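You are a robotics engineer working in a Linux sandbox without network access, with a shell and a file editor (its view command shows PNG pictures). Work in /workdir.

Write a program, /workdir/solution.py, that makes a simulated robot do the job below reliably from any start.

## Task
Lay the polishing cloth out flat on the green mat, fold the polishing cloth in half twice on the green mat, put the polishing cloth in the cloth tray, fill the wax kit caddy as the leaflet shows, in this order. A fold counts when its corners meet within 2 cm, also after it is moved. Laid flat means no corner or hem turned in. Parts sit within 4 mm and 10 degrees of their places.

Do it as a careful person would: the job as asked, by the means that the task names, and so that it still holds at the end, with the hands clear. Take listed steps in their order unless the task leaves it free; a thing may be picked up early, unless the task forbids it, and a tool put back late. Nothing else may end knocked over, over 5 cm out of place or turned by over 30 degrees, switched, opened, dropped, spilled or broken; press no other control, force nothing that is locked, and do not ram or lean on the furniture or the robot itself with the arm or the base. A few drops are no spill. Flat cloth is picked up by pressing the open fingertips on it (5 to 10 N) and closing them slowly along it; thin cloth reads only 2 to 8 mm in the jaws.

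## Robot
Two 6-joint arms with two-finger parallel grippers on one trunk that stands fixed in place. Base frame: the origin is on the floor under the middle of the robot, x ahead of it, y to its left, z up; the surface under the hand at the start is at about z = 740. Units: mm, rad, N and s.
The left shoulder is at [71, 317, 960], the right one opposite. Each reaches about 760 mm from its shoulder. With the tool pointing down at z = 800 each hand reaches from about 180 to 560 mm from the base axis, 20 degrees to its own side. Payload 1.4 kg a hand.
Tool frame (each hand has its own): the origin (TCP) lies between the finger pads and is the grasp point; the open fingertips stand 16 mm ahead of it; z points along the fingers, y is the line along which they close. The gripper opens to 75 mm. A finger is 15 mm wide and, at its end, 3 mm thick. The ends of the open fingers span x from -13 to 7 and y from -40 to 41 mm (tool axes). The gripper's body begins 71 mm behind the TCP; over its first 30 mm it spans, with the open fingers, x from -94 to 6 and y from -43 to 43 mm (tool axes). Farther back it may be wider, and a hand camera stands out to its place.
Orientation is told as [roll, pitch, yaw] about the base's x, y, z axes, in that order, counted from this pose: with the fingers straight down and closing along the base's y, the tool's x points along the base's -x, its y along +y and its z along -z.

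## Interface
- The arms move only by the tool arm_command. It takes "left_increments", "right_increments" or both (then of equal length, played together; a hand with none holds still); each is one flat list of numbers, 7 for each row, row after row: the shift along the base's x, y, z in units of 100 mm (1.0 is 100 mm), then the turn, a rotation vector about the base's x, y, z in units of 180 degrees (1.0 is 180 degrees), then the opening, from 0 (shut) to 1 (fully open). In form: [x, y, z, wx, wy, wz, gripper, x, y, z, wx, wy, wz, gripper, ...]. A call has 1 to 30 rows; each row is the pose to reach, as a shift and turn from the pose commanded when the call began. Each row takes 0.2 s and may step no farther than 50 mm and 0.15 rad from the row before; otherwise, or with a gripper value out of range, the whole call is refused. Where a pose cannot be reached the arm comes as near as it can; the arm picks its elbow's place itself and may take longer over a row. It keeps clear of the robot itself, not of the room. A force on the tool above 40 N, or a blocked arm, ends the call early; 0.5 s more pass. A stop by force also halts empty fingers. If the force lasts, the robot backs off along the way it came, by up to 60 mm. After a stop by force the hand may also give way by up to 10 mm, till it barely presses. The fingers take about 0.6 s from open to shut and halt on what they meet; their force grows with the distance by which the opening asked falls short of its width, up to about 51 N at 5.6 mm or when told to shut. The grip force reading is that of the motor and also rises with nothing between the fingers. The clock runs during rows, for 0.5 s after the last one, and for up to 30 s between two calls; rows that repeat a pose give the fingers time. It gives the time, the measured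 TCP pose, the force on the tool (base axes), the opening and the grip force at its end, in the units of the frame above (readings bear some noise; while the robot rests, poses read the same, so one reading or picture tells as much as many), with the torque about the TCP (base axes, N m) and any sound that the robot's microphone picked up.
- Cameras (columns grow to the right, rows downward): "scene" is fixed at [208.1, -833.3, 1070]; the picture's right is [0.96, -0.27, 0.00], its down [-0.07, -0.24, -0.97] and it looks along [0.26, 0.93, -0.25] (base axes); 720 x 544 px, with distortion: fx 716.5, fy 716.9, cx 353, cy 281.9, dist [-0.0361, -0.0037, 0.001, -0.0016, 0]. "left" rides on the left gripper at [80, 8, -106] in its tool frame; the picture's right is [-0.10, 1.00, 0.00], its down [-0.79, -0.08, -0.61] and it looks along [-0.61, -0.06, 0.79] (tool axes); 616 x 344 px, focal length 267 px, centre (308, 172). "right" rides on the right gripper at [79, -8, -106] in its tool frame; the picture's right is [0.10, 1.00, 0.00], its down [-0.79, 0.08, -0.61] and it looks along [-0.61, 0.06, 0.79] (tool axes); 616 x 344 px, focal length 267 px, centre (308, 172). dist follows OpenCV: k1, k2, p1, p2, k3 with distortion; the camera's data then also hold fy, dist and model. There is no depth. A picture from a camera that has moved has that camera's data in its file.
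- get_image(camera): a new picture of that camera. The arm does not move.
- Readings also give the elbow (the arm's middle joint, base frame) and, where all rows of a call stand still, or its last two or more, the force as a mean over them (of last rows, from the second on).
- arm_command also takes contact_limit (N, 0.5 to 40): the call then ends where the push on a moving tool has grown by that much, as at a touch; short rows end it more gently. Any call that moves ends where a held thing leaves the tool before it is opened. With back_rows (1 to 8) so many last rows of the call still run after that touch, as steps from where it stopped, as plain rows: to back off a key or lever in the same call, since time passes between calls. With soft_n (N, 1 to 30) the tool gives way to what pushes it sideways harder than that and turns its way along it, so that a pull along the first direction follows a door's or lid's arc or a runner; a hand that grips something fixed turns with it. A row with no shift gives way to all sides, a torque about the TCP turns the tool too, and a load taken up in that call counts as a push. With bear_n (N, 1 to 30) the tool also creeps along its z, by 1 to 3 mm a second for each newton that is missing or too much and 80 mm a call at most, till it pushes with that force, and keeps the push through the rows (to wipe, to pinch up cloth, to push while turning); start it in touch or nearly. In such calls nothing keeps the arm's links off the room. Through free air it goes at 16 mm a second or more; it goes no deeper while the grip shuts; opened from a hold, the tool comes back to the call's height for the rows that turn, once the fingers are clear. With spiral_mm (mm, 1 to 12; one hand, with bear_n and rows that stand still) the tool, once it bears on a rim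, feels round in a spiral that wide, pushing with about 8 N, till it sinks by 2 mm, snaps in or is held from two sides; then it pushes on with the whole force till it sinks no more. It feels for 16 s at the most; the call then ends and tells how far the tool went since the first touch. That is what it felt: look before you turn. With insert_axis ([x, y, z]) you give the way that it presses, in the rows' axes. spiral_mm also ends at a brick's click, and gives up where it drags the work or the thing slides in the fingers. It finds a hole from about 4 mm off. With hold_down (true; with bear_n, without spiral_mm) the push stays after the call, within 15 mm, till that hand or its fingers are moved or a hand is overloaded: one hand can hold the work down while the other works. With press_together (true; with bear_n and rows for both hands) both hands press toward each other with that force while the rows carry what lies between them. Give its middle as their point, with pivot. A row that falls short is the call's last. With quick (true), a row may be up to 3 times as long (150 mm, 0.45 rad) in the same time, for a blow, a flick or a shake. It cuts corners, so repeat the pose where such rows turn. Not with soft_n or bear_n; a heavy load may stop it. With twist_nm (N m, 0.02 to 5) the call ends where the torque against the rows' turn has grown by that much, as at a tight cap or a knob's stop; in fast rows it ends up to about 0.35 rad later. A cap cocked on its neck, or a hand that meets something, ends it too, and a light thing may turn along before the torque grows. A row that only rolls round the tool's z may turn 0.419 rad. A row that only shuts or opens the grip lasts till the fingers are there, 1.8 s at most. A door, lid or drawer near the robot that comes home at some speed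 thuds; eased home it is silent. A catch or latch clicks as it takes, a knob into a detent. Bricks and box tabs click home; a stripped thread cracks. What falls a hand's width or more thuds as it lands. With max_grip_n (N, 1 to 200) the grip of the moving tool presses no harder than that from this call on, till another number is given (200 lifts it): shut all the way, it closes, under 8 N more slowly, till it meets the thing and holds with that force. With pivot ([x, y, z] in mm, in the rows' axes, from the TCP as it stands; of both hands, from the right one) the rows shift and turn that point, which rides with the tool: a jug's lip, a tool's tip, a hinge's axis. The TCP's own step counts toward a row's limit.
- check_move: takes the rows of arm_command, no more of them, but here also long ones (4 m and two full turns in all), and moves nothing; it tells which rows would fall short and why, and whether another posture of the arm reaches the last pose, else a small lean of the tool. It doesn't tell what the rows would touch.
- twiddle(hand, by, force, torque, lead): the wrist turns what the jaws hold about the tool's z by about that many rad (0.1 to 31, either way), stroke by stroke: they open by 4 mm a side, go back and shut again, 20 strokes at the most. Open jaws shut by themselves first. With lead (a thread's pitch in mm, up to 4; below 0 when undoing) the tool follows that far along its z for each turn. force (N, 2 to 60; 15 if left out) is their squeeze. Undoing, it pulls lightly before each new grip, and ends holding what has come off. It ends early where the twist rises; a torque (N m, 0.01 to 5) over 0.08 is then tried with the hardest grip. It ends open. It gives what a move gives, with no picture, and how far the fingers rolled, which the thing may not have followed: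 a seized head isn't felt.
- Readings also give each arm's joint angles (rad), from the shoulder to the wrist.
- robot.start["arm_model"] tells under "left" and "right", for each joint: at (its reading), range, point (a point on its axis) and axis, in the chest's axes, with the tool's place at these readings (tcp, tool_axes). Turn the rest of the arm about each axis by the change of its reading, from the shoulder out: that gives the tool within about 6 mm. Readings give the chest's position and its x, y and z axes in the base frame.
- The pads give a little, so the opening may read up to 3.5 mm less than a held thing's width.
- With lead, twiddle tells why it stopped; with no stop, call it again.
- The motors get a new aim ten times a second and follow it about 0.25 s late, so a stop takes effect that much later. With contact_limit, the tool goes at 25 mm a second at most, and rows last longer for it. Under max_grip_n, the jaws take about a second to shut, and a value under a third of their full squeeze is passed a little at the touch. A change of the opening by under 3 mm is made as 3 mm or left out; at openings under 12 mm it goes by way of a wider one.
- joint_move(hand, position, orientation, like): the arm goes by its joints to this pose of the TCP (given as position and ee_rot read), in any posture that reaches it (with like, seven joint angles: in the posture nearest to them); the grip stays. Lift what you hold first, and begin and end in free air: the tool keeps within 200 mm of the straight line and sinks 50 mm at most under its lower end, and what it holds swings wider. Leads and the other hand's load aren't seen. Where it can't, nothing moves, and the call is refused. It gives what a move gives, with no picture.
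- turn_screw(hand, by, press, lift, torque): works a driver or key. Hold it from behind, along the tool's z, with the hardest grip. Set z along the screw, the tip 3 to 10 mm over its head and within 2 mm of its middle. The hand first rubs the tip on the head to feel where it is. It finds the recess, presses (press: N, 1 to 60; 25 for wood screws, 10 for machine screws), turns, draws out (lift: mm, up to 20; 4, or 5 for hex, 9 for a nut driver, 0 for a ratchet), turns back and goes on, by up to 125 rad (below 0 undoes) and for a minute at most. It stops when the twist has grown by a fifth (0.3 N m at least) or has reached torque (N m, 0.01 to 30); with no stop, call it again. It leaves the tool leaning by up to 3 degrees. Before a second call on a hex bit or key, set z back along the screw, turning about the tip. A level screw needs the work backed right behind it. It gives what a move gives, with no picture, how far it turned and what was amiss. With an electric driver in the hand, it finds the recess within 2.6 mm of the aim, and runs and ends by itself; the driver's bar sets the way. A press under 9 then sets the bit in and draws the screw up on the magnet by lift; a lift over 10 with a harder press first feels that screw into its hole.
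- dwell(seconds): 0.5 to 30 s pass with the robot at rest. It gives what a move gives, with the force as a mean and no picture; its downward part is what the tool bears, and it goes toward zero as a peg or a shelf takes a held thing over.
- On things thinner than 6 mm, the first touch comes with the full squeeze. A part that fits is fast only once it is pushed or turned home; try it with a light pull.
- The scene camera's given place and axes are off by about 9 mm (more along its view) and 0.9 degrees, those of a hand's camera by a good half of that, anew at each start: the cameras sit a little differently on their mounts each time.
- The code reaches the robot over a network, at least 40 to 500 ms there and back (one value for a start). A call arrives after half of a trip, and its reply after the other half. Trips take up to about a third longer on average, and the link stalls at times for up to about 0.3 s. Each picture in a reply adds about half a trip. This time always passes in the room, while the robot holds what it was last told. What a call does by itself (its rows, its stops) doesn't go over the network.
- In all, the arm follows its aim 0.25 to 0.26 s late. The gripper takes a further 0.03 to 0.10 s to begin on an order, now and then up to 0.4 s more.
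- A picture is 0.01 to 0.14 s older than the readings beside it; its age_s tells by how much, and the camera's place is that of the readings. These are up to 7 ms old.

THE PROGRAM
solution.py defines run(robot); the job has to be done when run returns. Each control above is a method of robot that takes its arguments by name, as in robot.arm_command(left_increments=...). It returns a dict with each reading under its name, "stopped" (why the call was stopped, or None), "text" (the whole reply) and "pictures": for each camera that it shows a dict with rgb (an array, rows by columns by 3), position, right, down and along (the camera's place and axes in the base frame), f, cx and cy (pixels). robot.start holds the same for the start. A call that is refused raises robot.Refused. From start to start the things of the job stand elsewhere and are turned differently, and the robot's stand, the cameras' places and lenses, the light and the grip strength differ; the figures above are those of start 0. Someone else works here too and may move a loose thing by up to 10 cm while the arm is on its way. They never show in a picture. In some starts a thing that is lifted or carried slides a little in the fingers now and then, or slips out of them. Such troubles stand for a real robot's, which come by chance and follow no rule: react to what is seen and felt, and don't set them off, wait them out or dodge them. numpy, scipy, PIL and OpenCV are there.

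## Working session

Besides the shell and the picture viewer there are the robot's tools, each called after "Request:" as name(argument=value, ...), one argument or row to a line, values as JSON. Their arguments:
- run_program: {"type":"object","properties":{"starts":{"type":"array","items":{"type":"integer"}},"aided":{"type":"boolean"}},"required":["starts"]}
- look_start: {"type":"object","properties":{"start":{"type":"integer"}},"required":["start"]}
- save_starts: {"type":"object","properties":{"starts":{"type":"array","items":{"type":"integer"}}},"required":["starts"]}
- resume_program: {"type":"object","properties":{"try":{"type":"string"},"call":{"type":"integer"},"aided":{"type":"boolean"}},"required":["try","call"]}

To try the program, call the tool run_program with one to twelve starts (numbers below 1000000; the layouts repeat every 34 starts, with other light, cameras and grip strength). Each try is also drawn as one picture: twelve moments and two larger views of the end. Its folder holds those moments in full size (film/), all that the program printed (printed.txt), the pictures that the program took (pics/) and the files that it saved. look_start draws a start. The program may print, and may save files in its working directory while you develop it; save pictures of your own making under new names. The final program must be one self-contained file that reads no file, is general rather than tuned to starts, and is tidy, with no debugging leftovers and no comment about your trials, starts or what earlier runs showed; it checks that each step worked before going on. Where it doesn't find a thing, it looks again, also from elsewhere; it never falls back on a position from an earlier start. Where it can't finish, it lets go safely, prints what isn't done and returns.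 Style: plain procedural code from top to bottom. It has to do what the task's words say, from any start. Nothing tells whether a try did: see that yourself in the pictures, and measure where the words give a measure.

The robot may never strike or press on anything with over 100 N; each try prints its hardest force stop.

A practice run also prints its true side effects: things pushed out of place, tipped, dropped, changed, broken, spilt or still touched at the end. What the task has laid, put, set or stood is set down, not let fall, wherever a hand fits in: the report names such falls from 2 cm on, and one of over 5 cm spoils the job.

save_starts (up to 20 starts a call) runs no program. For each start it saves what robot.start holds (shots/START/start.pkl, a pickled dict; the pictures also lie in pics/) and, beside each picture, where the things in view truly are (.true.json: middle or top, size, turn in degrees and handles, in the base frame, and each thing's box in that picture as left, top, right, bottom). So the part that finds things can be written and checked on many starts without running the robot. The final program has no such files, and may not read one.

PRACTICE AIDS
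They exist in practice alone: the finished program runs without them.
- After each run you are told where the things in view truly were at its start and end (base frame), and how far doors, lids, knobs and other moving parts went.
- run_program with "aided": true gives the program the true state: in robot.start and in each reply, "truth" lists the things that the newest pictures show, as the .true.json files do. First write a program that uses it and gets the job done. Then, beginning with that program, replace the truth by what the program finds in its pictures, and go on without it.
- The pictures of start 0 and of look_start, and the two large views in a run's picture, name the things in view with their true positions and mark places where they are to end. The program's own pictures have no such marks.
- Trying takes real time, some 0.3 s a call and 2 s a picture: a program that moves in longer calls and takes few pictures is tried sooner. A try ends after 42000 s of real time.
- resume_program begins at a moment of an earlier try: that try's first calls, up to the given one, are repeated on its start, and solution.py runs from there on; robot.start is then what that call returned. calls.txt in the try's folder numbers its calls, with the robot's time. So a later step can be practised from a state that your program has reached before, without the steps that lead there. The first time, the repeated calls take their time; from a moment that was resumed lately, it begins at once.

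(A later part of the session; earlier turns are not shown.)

```bash
cd /workdir; cat src/p6_fold.py; cat src/x_dev.py; cat dev/e14.py; cat dev/t8.py; cat dev/fake.py; cat dev/mk.sh
```

```text
# ---------------------------------------------------------------- folding and stowing the cloth

def frame_of(outline):
    """The middle of a nearly oblong outline, and its axis that lies nearest to the mat's x."""
    corners = fit_rectangle(outline)
    sides = unit(np.roll(corners, -1, 0) - corners)
    return corners.mean(0), sides[np.argmax(sides @ mat_way(0))]


def border(outline, point, way):
    """Where a ray from a point inside leaves the outline."""
    beside = np.abs((outline - point) @ across(way)) < 10
    along = (outline - point) @ way
    return point + way * np.mean(along[beside & (along > 0)])


def fold_lengthwise(outline):
    """Pinch both ends of the long middle line, so that the halves hang side by side, and lay them toward the robot."""
    middle, ahead = frame_of(outline)
    turning, options, ends = wrapped(bearing(mat_way(0)) - bearing(ahead)), {}, {}
    crease = np.clip(state["crease x"] - errors_of("mat")[0], -160, 10)
    for hand, sign in zip(HANDS, (1, -1)):
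        inside = middle + sign * (LONG / 2 - 28) * across(ahead)
        point = (border(outline, inside, ahead) + border(outline, inside, -ahead)) / 2
        point = border(outline, point, sign * across(ahead)) - sign * state["fold inset"] * across(ahead)
        ends[hand] = from_local("mat", (crease + 22, sign * (LONG / 2 + 2 - state["fold inset"]) - np.clip(errors_of("mat")[1] / 8, -20, 20)))
        options[hand] = pinch_options(hand, point, bearing(ahead), leeway(22.5), later=(ends[hand], turning))
    pair = best_pair(options)
    if pair is None:
        return False
    axes = {hand: tool_turn(plan["yaw"] + turning) for hand, plan in pair["plans"].items()}
    log("ACT fold", pair["cost"])  #DEV
    held = pinch(pair["plans"]) and lift_and_lay(laying_stops(ends, axes, -mat_way(0), SHORT / 2 - 25, 115), axes)
    let_go(opening=30.0)
    return held


def plan_crosswise(outline):
    """Pinches at both ends of the strip's short middle line: the open side is swept up, the crease taken by a ridge."""
    middle, ahead = frame_of(outline)
    hem, crease = border(outline, middle, ahead), border(outline, middle, -ahead)
    changes = leeway(90)
    points = crease + np.outer(9 + RIDGE_OPENING / 2 * np.abs(np.sin(changes)), ahead)
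    pairs = []
    for hand in HANDS:
        inner = pinch_options(OTHER[hand], points, bearing(ahead) + np.pi / 2, changes)
        pair = best_pair({hand: pinch_options(hand, hem, bearing(ahead), leeway(22.5), state["sweep"]["bite"]), OTHER[hand]: inner}, 200)
        if pair:
            pairs.append(dict(pair, outer=hand))
    return min(pairs, key=lambda pair: pair["cost"], default=None)


def fold_crosswise(outline):
    """Pinch both ends of the strip's short middle line, hang it, and lay it toward the tray."""
    pair = plan_crosswise(outline)
    if pair is None:
        return False
    plans, outer = pair["plans"], pair["outer"]
    log("ACT fold2", outer, pair["cost"], int(arms_gap("left", plans["left"]["q"], plans["right"]["q"])), [(int(plan["change"] / DEG), int(plan["yaw"] / DEG), (leaning(hand, plan["end"], plan["axes"]) / DEG).round().tolist()) for hand, plan in plans.items()])  #DEV
    park(OTHER[outer])
    held = pinch({outer: plans[outer]}, 8.0) and jaw_width(outer) > state["two layers"] and pinch({OTHER[outer]: plans[OTHER[outer]]}, 8.0)
    if held:
        swing = turn(2, wrapped(bearing(mat_way(0)) - bearing(frame_of(outline)[1])))
        middle = (plans["left"]["end"] + plans["right"]["end"]) / 2
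        end = from_local("mat", (to_local("mat", middle)[0], np.clip(-60 - errors_of("mat")[1], -170, -55)))
        axes = {hand: swing @ plan["axes"] for hand, plan in plans.items()}
        ends = {hand: end + (swing @ (plan["end"] - middle))[:2] for hand, plan in plans.items()}
        held = lift_and_lay(laying_stops(ends, axes, -mat_way(np.pi / 2), LONG / 2 - 10, 80), axes)
    let_go(opening=24.0)
    return held


def stow(outline):
    """Take the folded cloth by its last crease and draw it over the rim into the tray, so that its layers stay taut."""
    middle, ahead = frame_of(outline)
    centre, tray_axes, _ = state["fixtures"]["tray"]
    way, hand = -tray_axes[:2, 1], "right"
    end = centre[:2] + 72 * way
    turning = wrapped(bearing(way) - bearing(-across(ahead)))
    plans = pinch_options(hand, border(outline, middle, -across(ahead)), bearing(-across(ahead)), leeway(30), 32.0, (end, turning))
    if not plans:
        return False
    park(OTHER[hand])
    log("ACT stow")  #DEV
    held = pinch({hand: plans[0]})
    if held:
        height = MAT_Z + TIP_AHEAD
        points = [at_height(plans[0]["end"][:2] + 30 * way, height + 45), at_height(centre[:2] - 130 * way, height + 45),
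                  at_height(end - 14 * way, height + 42), at_height(end, height + 8)]
        held = carry({hand: points}, 16, {hand: tool_turn(plans[0]["yaw"] + turning)}, ("tray",)) and holds()
        cloth_truth("held")  #DEV
        look(hand)["tag"] = "held"  #DEV
    let_go(opening=24.0, ignore=("tray",))
    return held
def dump(name="views"):
    keep = [{k: v for k, v in view.items() if k not in ("soft",)} for view in state["pictures"]]
    pickle.dump({"views": keep, **{k: v for k, v in state.items() if k not in ("robot", "pictures", "reading")}, "reading": {k: v for k, v in state["reading"].items() if k != "pictures"}}, open(name + ".pkl", "wb"))


def truth(name, cam="scene"):
    r = state["robot"].get_image(camera=cam)
    for t in r.get("truth", []):
        if t["name"] == name:
            return t


SHAPES = {"polish bottle": [(21, 115)], "glass rinse bottle": [(19, 110)], "tire gel bottle": [(17, 100)], "detailing brush": [(13, 129), (35, 30)],
          "car wax tin": [(28, 46)], "buffing pad": [(23, 55)], "waxing pad": [(23, 55)]}


def layout():
    if "layout" in state:
        return state["layout"]
    things = {t["name"]: t for t in state["robot"].start["truth"]}
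    return min(LAYOUTS, key=lambda s: sum(length(np.array(things[k]["centre"][:2]) - v) for k, v in LAYOUTS[s].items() if k in things))


def from_true(xy):
    return from_local("mat", np.asarray(xy, float)[..., :2] - LAYOUTS[layout()]["cloth tray"] - (0, 355))


def true_room():
    x, y, yaw = errors_of("mat")
    for name, shape in SHAPES.items():
        state["parts"][name] = {"xy": from_true(LAYOUTS[layout()][name]), "foot": 740.0, "shape": shape}
    state["fixtures"]["tray"] = (at_height(from_local("mat", (0, -355)), 754), turn(2, yaw), np.array([128, 113, 14.0]))
    state["fixtures"]["leaflet"] = (np.array([x + 228 + 65 + 40, y - 30, 872 - 20]), turn(1, 0.46), np.array([45, 260, 150.0]))


def cloth_truth(tag="", cams=("scene", "right", "left")):
    t = None
    for cam in cams:
        t = t or truth("polishing cloth", cam)
    if t is None:
        return None
    c = np.array(t["own_corners"])
    log("TRUTH", tag, np.c_[c[:, :2] - LAYOUTS[layout()]["cloth tray"] - (0, 355), c[:, 2] - 743].astype(int).tolist(), "open", t["lies_open"], "top", t["top_z"] - 743, "sides", length(c - np.roll(c, -1, 0)).round(), "diag", length(c[:2] - c[2:]).round())
    state.setdefault("truths", []).append((len(state["pictures"]), tag, t))
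    return t


SWEEPS = [{"gap": 10, "tilt": 0, "push": 7, "share": 0, "bite": 36}, {"gap": 9, "tilt": 5, "push": 6, "share": 0.7, "bite": 28},
          {"gap": 8, "tilt": 2, "push": 4, "share": 0.6, "bite": 30}, {"gap": 9, "tilt": -3, "push": 7, "share": 0.3, "bite": 44}]


def run(robot):
    wake(robot)
    try:
        calibrate()
        true_room()
        state["floor"] = 870
        k = [0, 1, 2, 4, 6, 8, 9, 11, 13, 17, 22, 26].index(layout())
        state.update({"rounds": 4, "inset": (34, 28)[k // 6], "flap": (16, 11)[k // 2 % 2], "edge": (11, 11, 18)[k // 4], "taut": 2, "back": (9, -12, 0)[k % 3],
                      "smooth push": 6, "direct": k % 2 == 0, "crease x": 325, "fold inset": 16, "two layers": 3.0, "sweep": SWEEPS[k % 4]})
        log("layout", layout(), "PARAMS", [state[key] for key in ("direct", "inset", "flap", "edge", "back")])
        try:
            outline = spread_cloth()
            log("FLAT")
        except GiveUp as e:
            log("GIVEUP", e)
            let_go()
            outline = survey_cloth()
            log("FLAT" if lies_flat(outline) else "NOT FLAT")
        corners = fit_rectangle(outline)
        if area_of(outline) > 0.85 * LONG * SHORT and abs(unit(corners[1] - corners[0])[1]) > 0.8:
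            for step, share in ((fold_lengthwise, 0.62), (fold_crosswise, 0.35)):
                for n in range(3):
                    state["sweep"] = SWEEPS[(k + n) % 4]
                    log("DONE", step(outline), state["sweep"])
                    outline = survey_cloth()
                    lies_flat(outline)
                    if area_of(outline) < share * LONG * SHORT:
                        break
                else:
                    return
            log("DONE", stow(outline))
            spot = at_height(from_local("mat", (0, -355)), MAT_Z)
            look_from("right", spot + 130 * np.array([[1, 1, 0], [1, -1, 0], [-1, 1, 0], [-1, -1, 0]]), spot + (-30, 0, 300), FULL_OPENING)["tag"] = "tray"
            cloth_truth("end", ("right", "scene"))
    except Exception as e:
        import traceback
        log("GIVEUP", traceback.format_exc())
    finally:
        dump()
# dry run of the flatten chain with an ideal cloth
from fake import *
import multiprocessing as mp
def poly(c):
    c=np.array(list(c)+[c[0]],float)
    if cv2.contourArea(c.astype(np.float32),True)<0: c=c[::-1]
    o=np.vstack([np.linspace(a,b,int(length(b-a)/2),endpoint=False) for a,b in zip(c,c[1:])])
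    return o
def rect(x0,x1,y0,y1): return poly(from_local('mat',[[x0,y0],[x1,y0],[x1,y1],[x0,y1]]))
PAR={"rounds":1,"inset":34,"flap":16,"edge":12,"taut":2,"back":9,"smooth push":6,"direct":True,"crease x":335,"fold inset":16,"two layers":1,
     "sweep":{"gap":10,"tilt":0,"push":8,"share":0,"bite":30}}
def lay3(side,aside):
    a=side*np.interp(aside,(50,250),(0,25))*DEG
    return mat_way(a), from_local('mat',(near_x(-135),side*np.interp(aside,(50,250),(42,-60))))
def lay4(side,aside):
    return mat_way(0), from_local('mat',(near_x(-170),-side*np.interp(aside,(0,150),(110,150))))
PAR.update(lay3=lay3,lay4=lay4)
cloth={}
def setup(lay,seed=0):
    fake_world(lay); state.update(PAR); S.cloth_truth=lambda *a:None; lines=[]; S.log=lambda *w: lines.append(w)
    rng=np.random.default_rng(seed)
    S.cloth_outline=lambda v: cloth['o']
    orig=S.__dict__.setdefault('_stops',S.laying_stops); ospan=S.__dict__.setdefault('_span',S.lay_span)
    def noise(): return rng.normal(0,NOISE,2)
    def stops(ends,axes,way,hang,drag,back=9.):
        r=orig(ends,axes,way,hang,drag,back)
        if len(ends)==1:
            e=list(ends.values())[0]; n=across(way); t=e-435*way+noise()
            cloth['o']=poly([e+30*way,e-280*way+70*n,t,e-300*way-70*n])
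        return r
    def span(sp,middle,way,hang,drag,back=9.):
        n=across(way); d=noise()
        if sp==DIAGONAL: cloth['o']=poly([middle+234*n,middle-230*way+42*n+d,middle-190*way+d,middle-230*way-42*n+d,middle-234*n])
        else:
            dep=660-sp; m=middle+(-20 if sp==300 else 41)*way+d; cloth['o']=poly([m+sp/2*n,m+sp/2*n-dep*way,m-sp/2*n-dep*way,m-sp/2*n])
        return ospan(sp,middle,way,hang,drag,back)
    S.laying_stops=stops; S.lay_span=span
    return lines
NOISE=float(os.environ.get('NOISE',0))
def fmt(lines):
    out=''
    for w in lines:
        if w[0].startswith('ACT'): out+='\n    '+str([np.round(x,1).tolist() if isinstance(x,(float,np.ndarray)) else x for x in w])
        elif w[0]=='PINCHED': out+=' P'+str([(h[0],c,y,t) for h,_,c,y,t in w[1]])
        elif w[0]=='shifts' and np.any(w[1]): out+=' sh'+str(np.array(w[1]).astype(int).tolist())
        elif w[0]=='GAP' and w[1]<15: out+=' GAP%d'%w[1]
        elif w[0]=='BEYOND' and not out.endswith('BEYOND'): out+=' BEYOND'
    return out.replace("'",'').replace(', ',',')
def one(lay):
    lines=setup(lay,int(os.environ.get('SEED',0))+lay); m=errors_of('mat')[:2]; t=time.time(); res=[]
    only=os.environ.get('ONLY','open').split(',')
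    def attempt(name,f):
        if name not in only: return
        try: r=f()
        except GiveUp as e: r='FAIL %s'%e
        try: let_go()
        except GiveUp as e: r='FAIL2 %s'%e; state['holding'].clear()
        res.append((name,r)); survey_cloth()
    cloth['o']=poly(from_local('mat',[[-90,0],[0,90],[80,10],[10,-100]]))
    survey_cloth()
    attempt('open',lambda:open_up(cloth['o']))
    def hem(x0,sign):
        o=rect(x0,x0+300,-180,180); ts=sorted(tips_of(o),key=lambda t:t['xy'][0]); p=plan_hem(o,ts[0],ts[1],LONG); lines.append(('ACT hem',))
        return p is not None and pinch(p['plans']) and (lay_flat(p['leads']) if sign<0 else lay_long_hem(1))
    x0=to_local('mat',final_middle())[0]-150
    attempt('final',lambda:hem(x0,-1)); attempt('flip',lambda:hem(x0,1))
    attempt('fold1',lambda:fold_lengthwise(rect(x0,x0+300,-180,180)))
    c=np.clip(state['crease x']-m[0],-160,10); dy=-np.clip(m[1]/8,-20,20)
    attempt('fold2',lambda:fold_crosswise(rect(c,c+150,-180+dy,180+dy)))
    y=np.clip(-60-m[1],-170,-55)-10
    attempt('stow',lambda:stow(rect(c,c+150,y,y+180)))
    return '%d %s %s sim %.0f cpu %.0f %s'%(lay,m,res,state['robot'].t,time.time()-t,fmt(lines))
if __name__=='__main__':
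    with mp.Pool(2) as P:
        for r in P.imap(one,[int(a) for a in sys.argv[1:]]): print(r,flush=True)
# a kinematic stand-in for the robot: checks rows and lets plans be tried without the simulator
from load import *
class Refused(Exception): pass
class Fake:
    Refused=Refused
    def __init__(s,start):
        s.start=start; s.t=0; s.pose={h:chain(h,state['aim'][h])[2:] for h in HANDS}; s.w={h:75. for h in HANDS}; s.calls=0
    def reading(s):
        r={'stopped':None,'text':'','time_s':s.t}
        for h in HANDS:
            q=solve_chain(h,*s.pose[h]); sg=1 if h=='left' else -1
            assert not np.isnan(q).any()
            q=q-FRICTION_LAG*state['sense'][h]-state['push'][h]*yielding(h,state['goal'][h])
            r[h+'_joint angles']=[-sg*q[0],q[1],0,q[2],q[3],sg*q[4]+np.pi/2,sg*q[5]]; r[h+'_grip_width']=max(s.w[h],2.5); r[h+'_force']=[0,0,0]
        return r
    def arm_command(s,**k):
        for h in HANDS:
            if h+'_increments' in k:
                rows=np.reshape(k[h+'_increments'],(-1,7)); assert len(rows)<=30
                p0,R0=s.pose[h]; p,R=p0,R0
                for r in rows:
                    p2=p0+r[:3]*100; R2=spun(r[3:6]*np.pi)@R0
                    if length(p2-p)>50 or length(turn_between(R,R2))>0.15: raise Refused('step')
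                    p,R=p2,R2
                s.pose[h]=(p,R); s.w[h]=rows[-1,6]*75; n=len(rows)
        s.t+=0.2*n+0.8; s.calls+=1
        return s.reading()
    def dwell(s,seconds): return s.reading()
    def get_image(s,camera): return {'pictures':{},'truth':[]}
def fake_world(lay,base='006_start3'):
    V=load(base)
    start=pickle.load(open(f'/workdir/shots/{lay}/start.pkl','rb'))
    start['truth']=[{'name':k,'centre':v} for k,v in LAYOUTS[lay].items() if k!='caddy yaw']
    state['holding']={}; state['pictures']=[]; state['push']={h:0. for h in HANDS}; state['layout']=lay
    errors_of('mat')[:]=[*(np.array(LAYOUTS[lay]['cloth tray'])+(0,355)),0]
    for h,sg in (('left',1),('right',-1)):
        state['goal'][h]=state['aim'][h]=np.array([sg*0.75,-0.15,1.65,1.35,0,0]); state['sense'][h]=np.zeros(6)
    state['robot']=Fake(start); state['reading']=state['robot'].reading(); state['parts']={}; state['fixtures']={}
    true_room(); state['floor']=870
    def look(hand):
        v={"hand":hand,"rgb":V[0]['rgb'],"q":read_angles(hand),"sense":read_sense(hand),"opening":jaw_width(hand),"f":V[0]['f'],"centre":V[0]['centre'],'number':0}
        place_view(v); state['pictures'].append(v); return v
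    S.look=look; S.register_on_mat=lambda *a:True
#!/bin/bash
cd /workdir; python3 dev/build.py solution.py src/p[1-8]*.py src/x_layouts.py src/x_dev.py "$@"; python3 -m py_compile solution.py
```

```bash
cd /workdir; ls dev runs | head -150
```

```text
dev:
build.py
cal1.py
cal2.py
cal3.py
e0.py
e1.py
e10.py
e11.py
e12.py
e13.py
e14.py
e2.py
e3.py
e4.py
e5.py
e6.py
e7.py
e8.py
e9.py
fake.py
fric.py
g1.py
g2.py
kin.py
kp.py
lg.sh
lib0.py
lib1.py
load.py
mk.sh
mkresume.py
mont.py
old
old_p5_run008.py
src_before_017
sumlog.sh
summary.py
summary2.py
t1.py
t2.py
t3.py
t4.py
t5.py
t6.py
t7.py
t8.py
t9.py
tips.py
v1.py
v10.py
v11.py
v2.py
v3.py
v4.py
v5.py
v6.py
v7.py
v8.py
v9.py

runs:
003_start0
004_start0
004_start4
004_start6
004_start9
005_start1
005_start2
005_start22
005_start7
006_start0
006_start1
006_start2
006_start3
006_start4
006_start5
006_start6
006_start7
007_start0
007_start1
007_start12
007_start2
007_start22
007_start27
007_start3
007_start4
007_start5
007_start6
007_start7
007_start9
008_start0
008_start1
008_start12
008_start2
008_start22
008_start27
008_start3
008_start4
008_start5
008_start6
008_start7
008_start9
009_start0
009_start1
009_start12
009_start2
009_start22
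009_start27
009_start3
009_start4
009_start5
009_start6
009_start7
009_start9
010_start3
011_start0
011_start1
011_start10
011_start13
011_start14
011_start2
011_start22
011_start24
011_start27
011_start29
011_start4
011_start9
012_start3
013_start3
014_start3
015_start3
016_start3
017_start0
017_start1
017_start12
017_start2
017_start22
017_start27
017_start3
017_start4
017_start5
017_start6
017_start7
017_start9
018_start0
018_start1
018_start11
018_start13
018_start17
```

```bash
cd /workdir; cat dev/v11.py; cat dev/load.py; cat dev/v4.py; cat dev/v10.py; mkdir -p dev/old/v3; cp src/p*.py dev/old/v3/
```

```text
from load import *
cases=[('017_start0',4),('017_start1',3),('017_start3',3),('017_start4',3),('017_start5',3),('017_start6',5),('017_start9',3),('017_start12',3),('017_start22',6),('017_start27',3),('009_start0',3),('009_start1',3),('009_start3',3),('009_start6',5),('017_start3',5)]
def hem_line(views, tip, side):
    best=0
    along=np.arange(75,190,3.0); off=np.arange(-14,14.1,0.7)
    tot=0
    for v in views:
        scores=[]
        for a in np.arange(-7,7.1,1)*DEG:
            d=heading(bearing(side)+a)
            P=at_height(tip+55*side+(along[:,None,None]-55)*d+off[None,:,None]*across(d),MAT_Z+3)
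            ok=sees(v,P).all(1)
            if ok.sum()<20: scores.append(0); continue
            g=np.log(sample(v['soft'],project(v,P)).sum(-1))[ok]
            e=g[:,4:]-g[:,:-4]; e=e-gaussian_filter1d(e,5,axis=1)
            scores.append(np.abs(np.mean(np.clip(e,-.06,.06),0)).max())
        tot=max(tot,max(scores))
    return tot
ims=[]
for p,k in cases:
    V=load(p); vs=[V[i-1] for i in state['surveys'][k]]
    o=cloth_outline(vs); tips=tips_of(o); c=o.mean(0)
    pk=sorted([t for t in tips if abs(t['xy'][1]-c[1])<110 and 60*DEG<t['angle']<120*DEG],key=lambda t:-t['xy'][1])
    im,pix=ortho(vs,0.8,(200,250))
    txt=''
    if len(pk)==2:
        for a,b in (pk,pk[::-1]):
            side=a['sides'][np.argmax(a['sides']@(b['xy']-a['xy']))]
            txt+=' %.0f'%(1000*hem_line(vs,a['xy'],side))
        m=pix((pk[0]['xy']+pk[1]['xy'])/2*0.4+0.6*c)
    else: m=pix(c)
    im=np.pad(im,((200,200),(200,200),(0,0)))[m[1]+200-140:m[1]+200+140,m[0]+200-190:m[0]+200+190]
    ims.append(label(im,p[:3]+'/'+p[9:]+txt))
show(ims,5)
import sys,os,pickle,glob,time; sys.path.insert(0,'/workdir'); os.chdir('/tmp')
import solution as S
from solution import *
np.set_printoptions(precision=1,suppress=True,linewidth=200)
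def load(path):
    d=pickle.load(open(path if path.startswith('/') else '/workdir/runs/'+path+'/views.pkl','rb'))
    state.clear(); state.update(d); state['pictures']=d['views']; state['t0']=time.time()
    for v in d['views']: v['soft']=cv2.GaussianBlur(v['rgb'].astype(np.float32),(0,0),0.8)+4
    return d['views']
def show(ims,cols,name='m',scale=1):
    ims=[np.ascontiguousarray(i if i.ndim==3 else np.dstack([i]*3)).astype(np.uint8) for i in ims]
    H=max(i.shape[0] for i in ims); W=max(i.shape[1] for i in ims)
    ims=[np.pad(i,((0,H-i.shape[0]),(0,W-i.shape[1]),(0,0))) for i in ims]
    ims+=[ims[0]*0]*(-len(ims)%cols)
    im=np.vstack([np.hstack(ims[k:k+cols]) for k in range(0,len(ims),cols)])
    if scale!=1: im=cv2.resize(im,None,fx=scale,fy=scale,interpolation=cv2.INTER_AREA if scale<1 else cv2.INTER_CUBIC)
    cv2.imwrite(f'/workdir/view/{name}.png',im[:,:,::-1])
def label(im,text):
    im=np.ascontiguousarray(im.astype(np.uint8)); cv2.putText(im,str(text),(3,14),0,0.5,(0,0,0),3); cv2.putText(im,str(text),(3,14),0,0.5,(255,255,0),1); return im
def ortho(vs,cell=1.0,half=(230,280),z=MAT_Z+2):
    vs=vs if isinstance(vs,list) else [vs]
    m=errors_of('mat')
    x,y=np.meshgrid(np.arange(half[0],-half[0],-cell),np.arange(half[1],-half[1],-cell),indexing='ij')
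    P=at_height(np.stack([x+m[0],y+m[1]],-1),z)
    im=np.zeros(x.shape+(3,),np.uint8)
    for v in vs[::-1]:
        ok=sees(v,P); im[ok]=sample(v['rgb'],np.clip(project(v,P),-9,9999))[ok]
    def pix(xy): 
        xy=np.asarray(xy)[...,:2]; return np.stack([(half[1]-(xy[...,1]-m[1]))/cell,(half[0]-(xy[...,0]-m[0]))/cell],-1).round().astype(np.int32)
    return im,pix
def tp(p): return tuple(int(a) for a in p)
def mat_offset(run):
    import json,re
    s=int(run.split('start')[1].split('/')[0])%34
    T={0:(440,100),1:(490,-200),2:(340,150),3:(440,150),4:(390,-100),5:(390,100),6:(340,0),7:(440,150),8:(490,-100),9:(440,0),10:(440,50),11:(390,100),12:(440,-150),13:(390,150),14:(490,-100),15:(340,100),16:(340,100),17:(440,0),18:(390,0),19:(440,100),20:(490,-100),21:(490,-100),22:(440,250),23:(390,0),24:(440,150),25:(440,150),26:(440,-50),27:(490,0),28:(440,-150),29:(490,-100),30:(490,-100),31:(390,0),32:(390,-100),33:(390,-100)}
    c=np.array(T[s],float)
    return lambda xy: from_local('mat',np.asarray(xy,float)[...,:2]-c)
from load import *
run=sys.argv[1]; starts=sys.argv[2].split(','); cell=float(sys.argv[3]) if len(sys.argv)>3 else 2.2
ims=[]; n=max(len(pickle.load(open(f'/workdir/runs/{run}_start{s}/views.pkl','rb'))['surveys']) for s in starts)
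lo,hi=(int(sys.argv[4]),int(sys.argv[5])) if len(sys.argv)>5 else (0,n)
for s in starts:
    p=f'{run}_start{s}'; V=load(p); conv=mat_offset(p)
    row=[]
    for k,nums in list(enumerate(state['surveys']))[lo:hi]:
        vs=[V[i-1] for i in nums]; im,pix=ortho(vs,cell,(200,250))
        o=cloth_outline(vs)
        if o is not None:
            for t in tips_of(o): cv2.line(im,tp(pix(t['xy'])),tp(pix(t['xy']+12*t['out'])),(255,255,255),1)
        for n_,tag,t in state.get('truths',[]):
            if n_==nums[-1]:
                for j,c in enumerate(conv(t['own_corners'])): cv2.circle(im,tp(pix(c)),3,[(255,0,255),(0,255,255),(255,255,255),(0,0,255)][j],-1)
        row.append(label(im,f'{s}.{k}'))
    ims+=row+[im*0]*(hi-lo-len(row))
show(ims,hi-lo)
# python3 v10.py RUN start:lo-hi[,..] cols scale : tagged fingertip crops in a range of picture numbers
from load import *
run=sys.argv[1]; ims=[]
for spec in sys.argv[2].split(','):
    s,r=spec.split(':'); lo,hi=map(int,r.split('-'))
    V=load(f'{run}_start{s}')
    for hand in HANDS:
        for v in V:
            if lo<=v['number']<=hi and v.get('tag') and v['hand']==hand:
                ims.append(label(v['rgb'][20:290,148:468].copy(),f"{s}/{v['number']} {hand[0]} {v['tag']}"))
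show(ims,int(sys.argv[3]),'m',float(sys.argv[4]))
```

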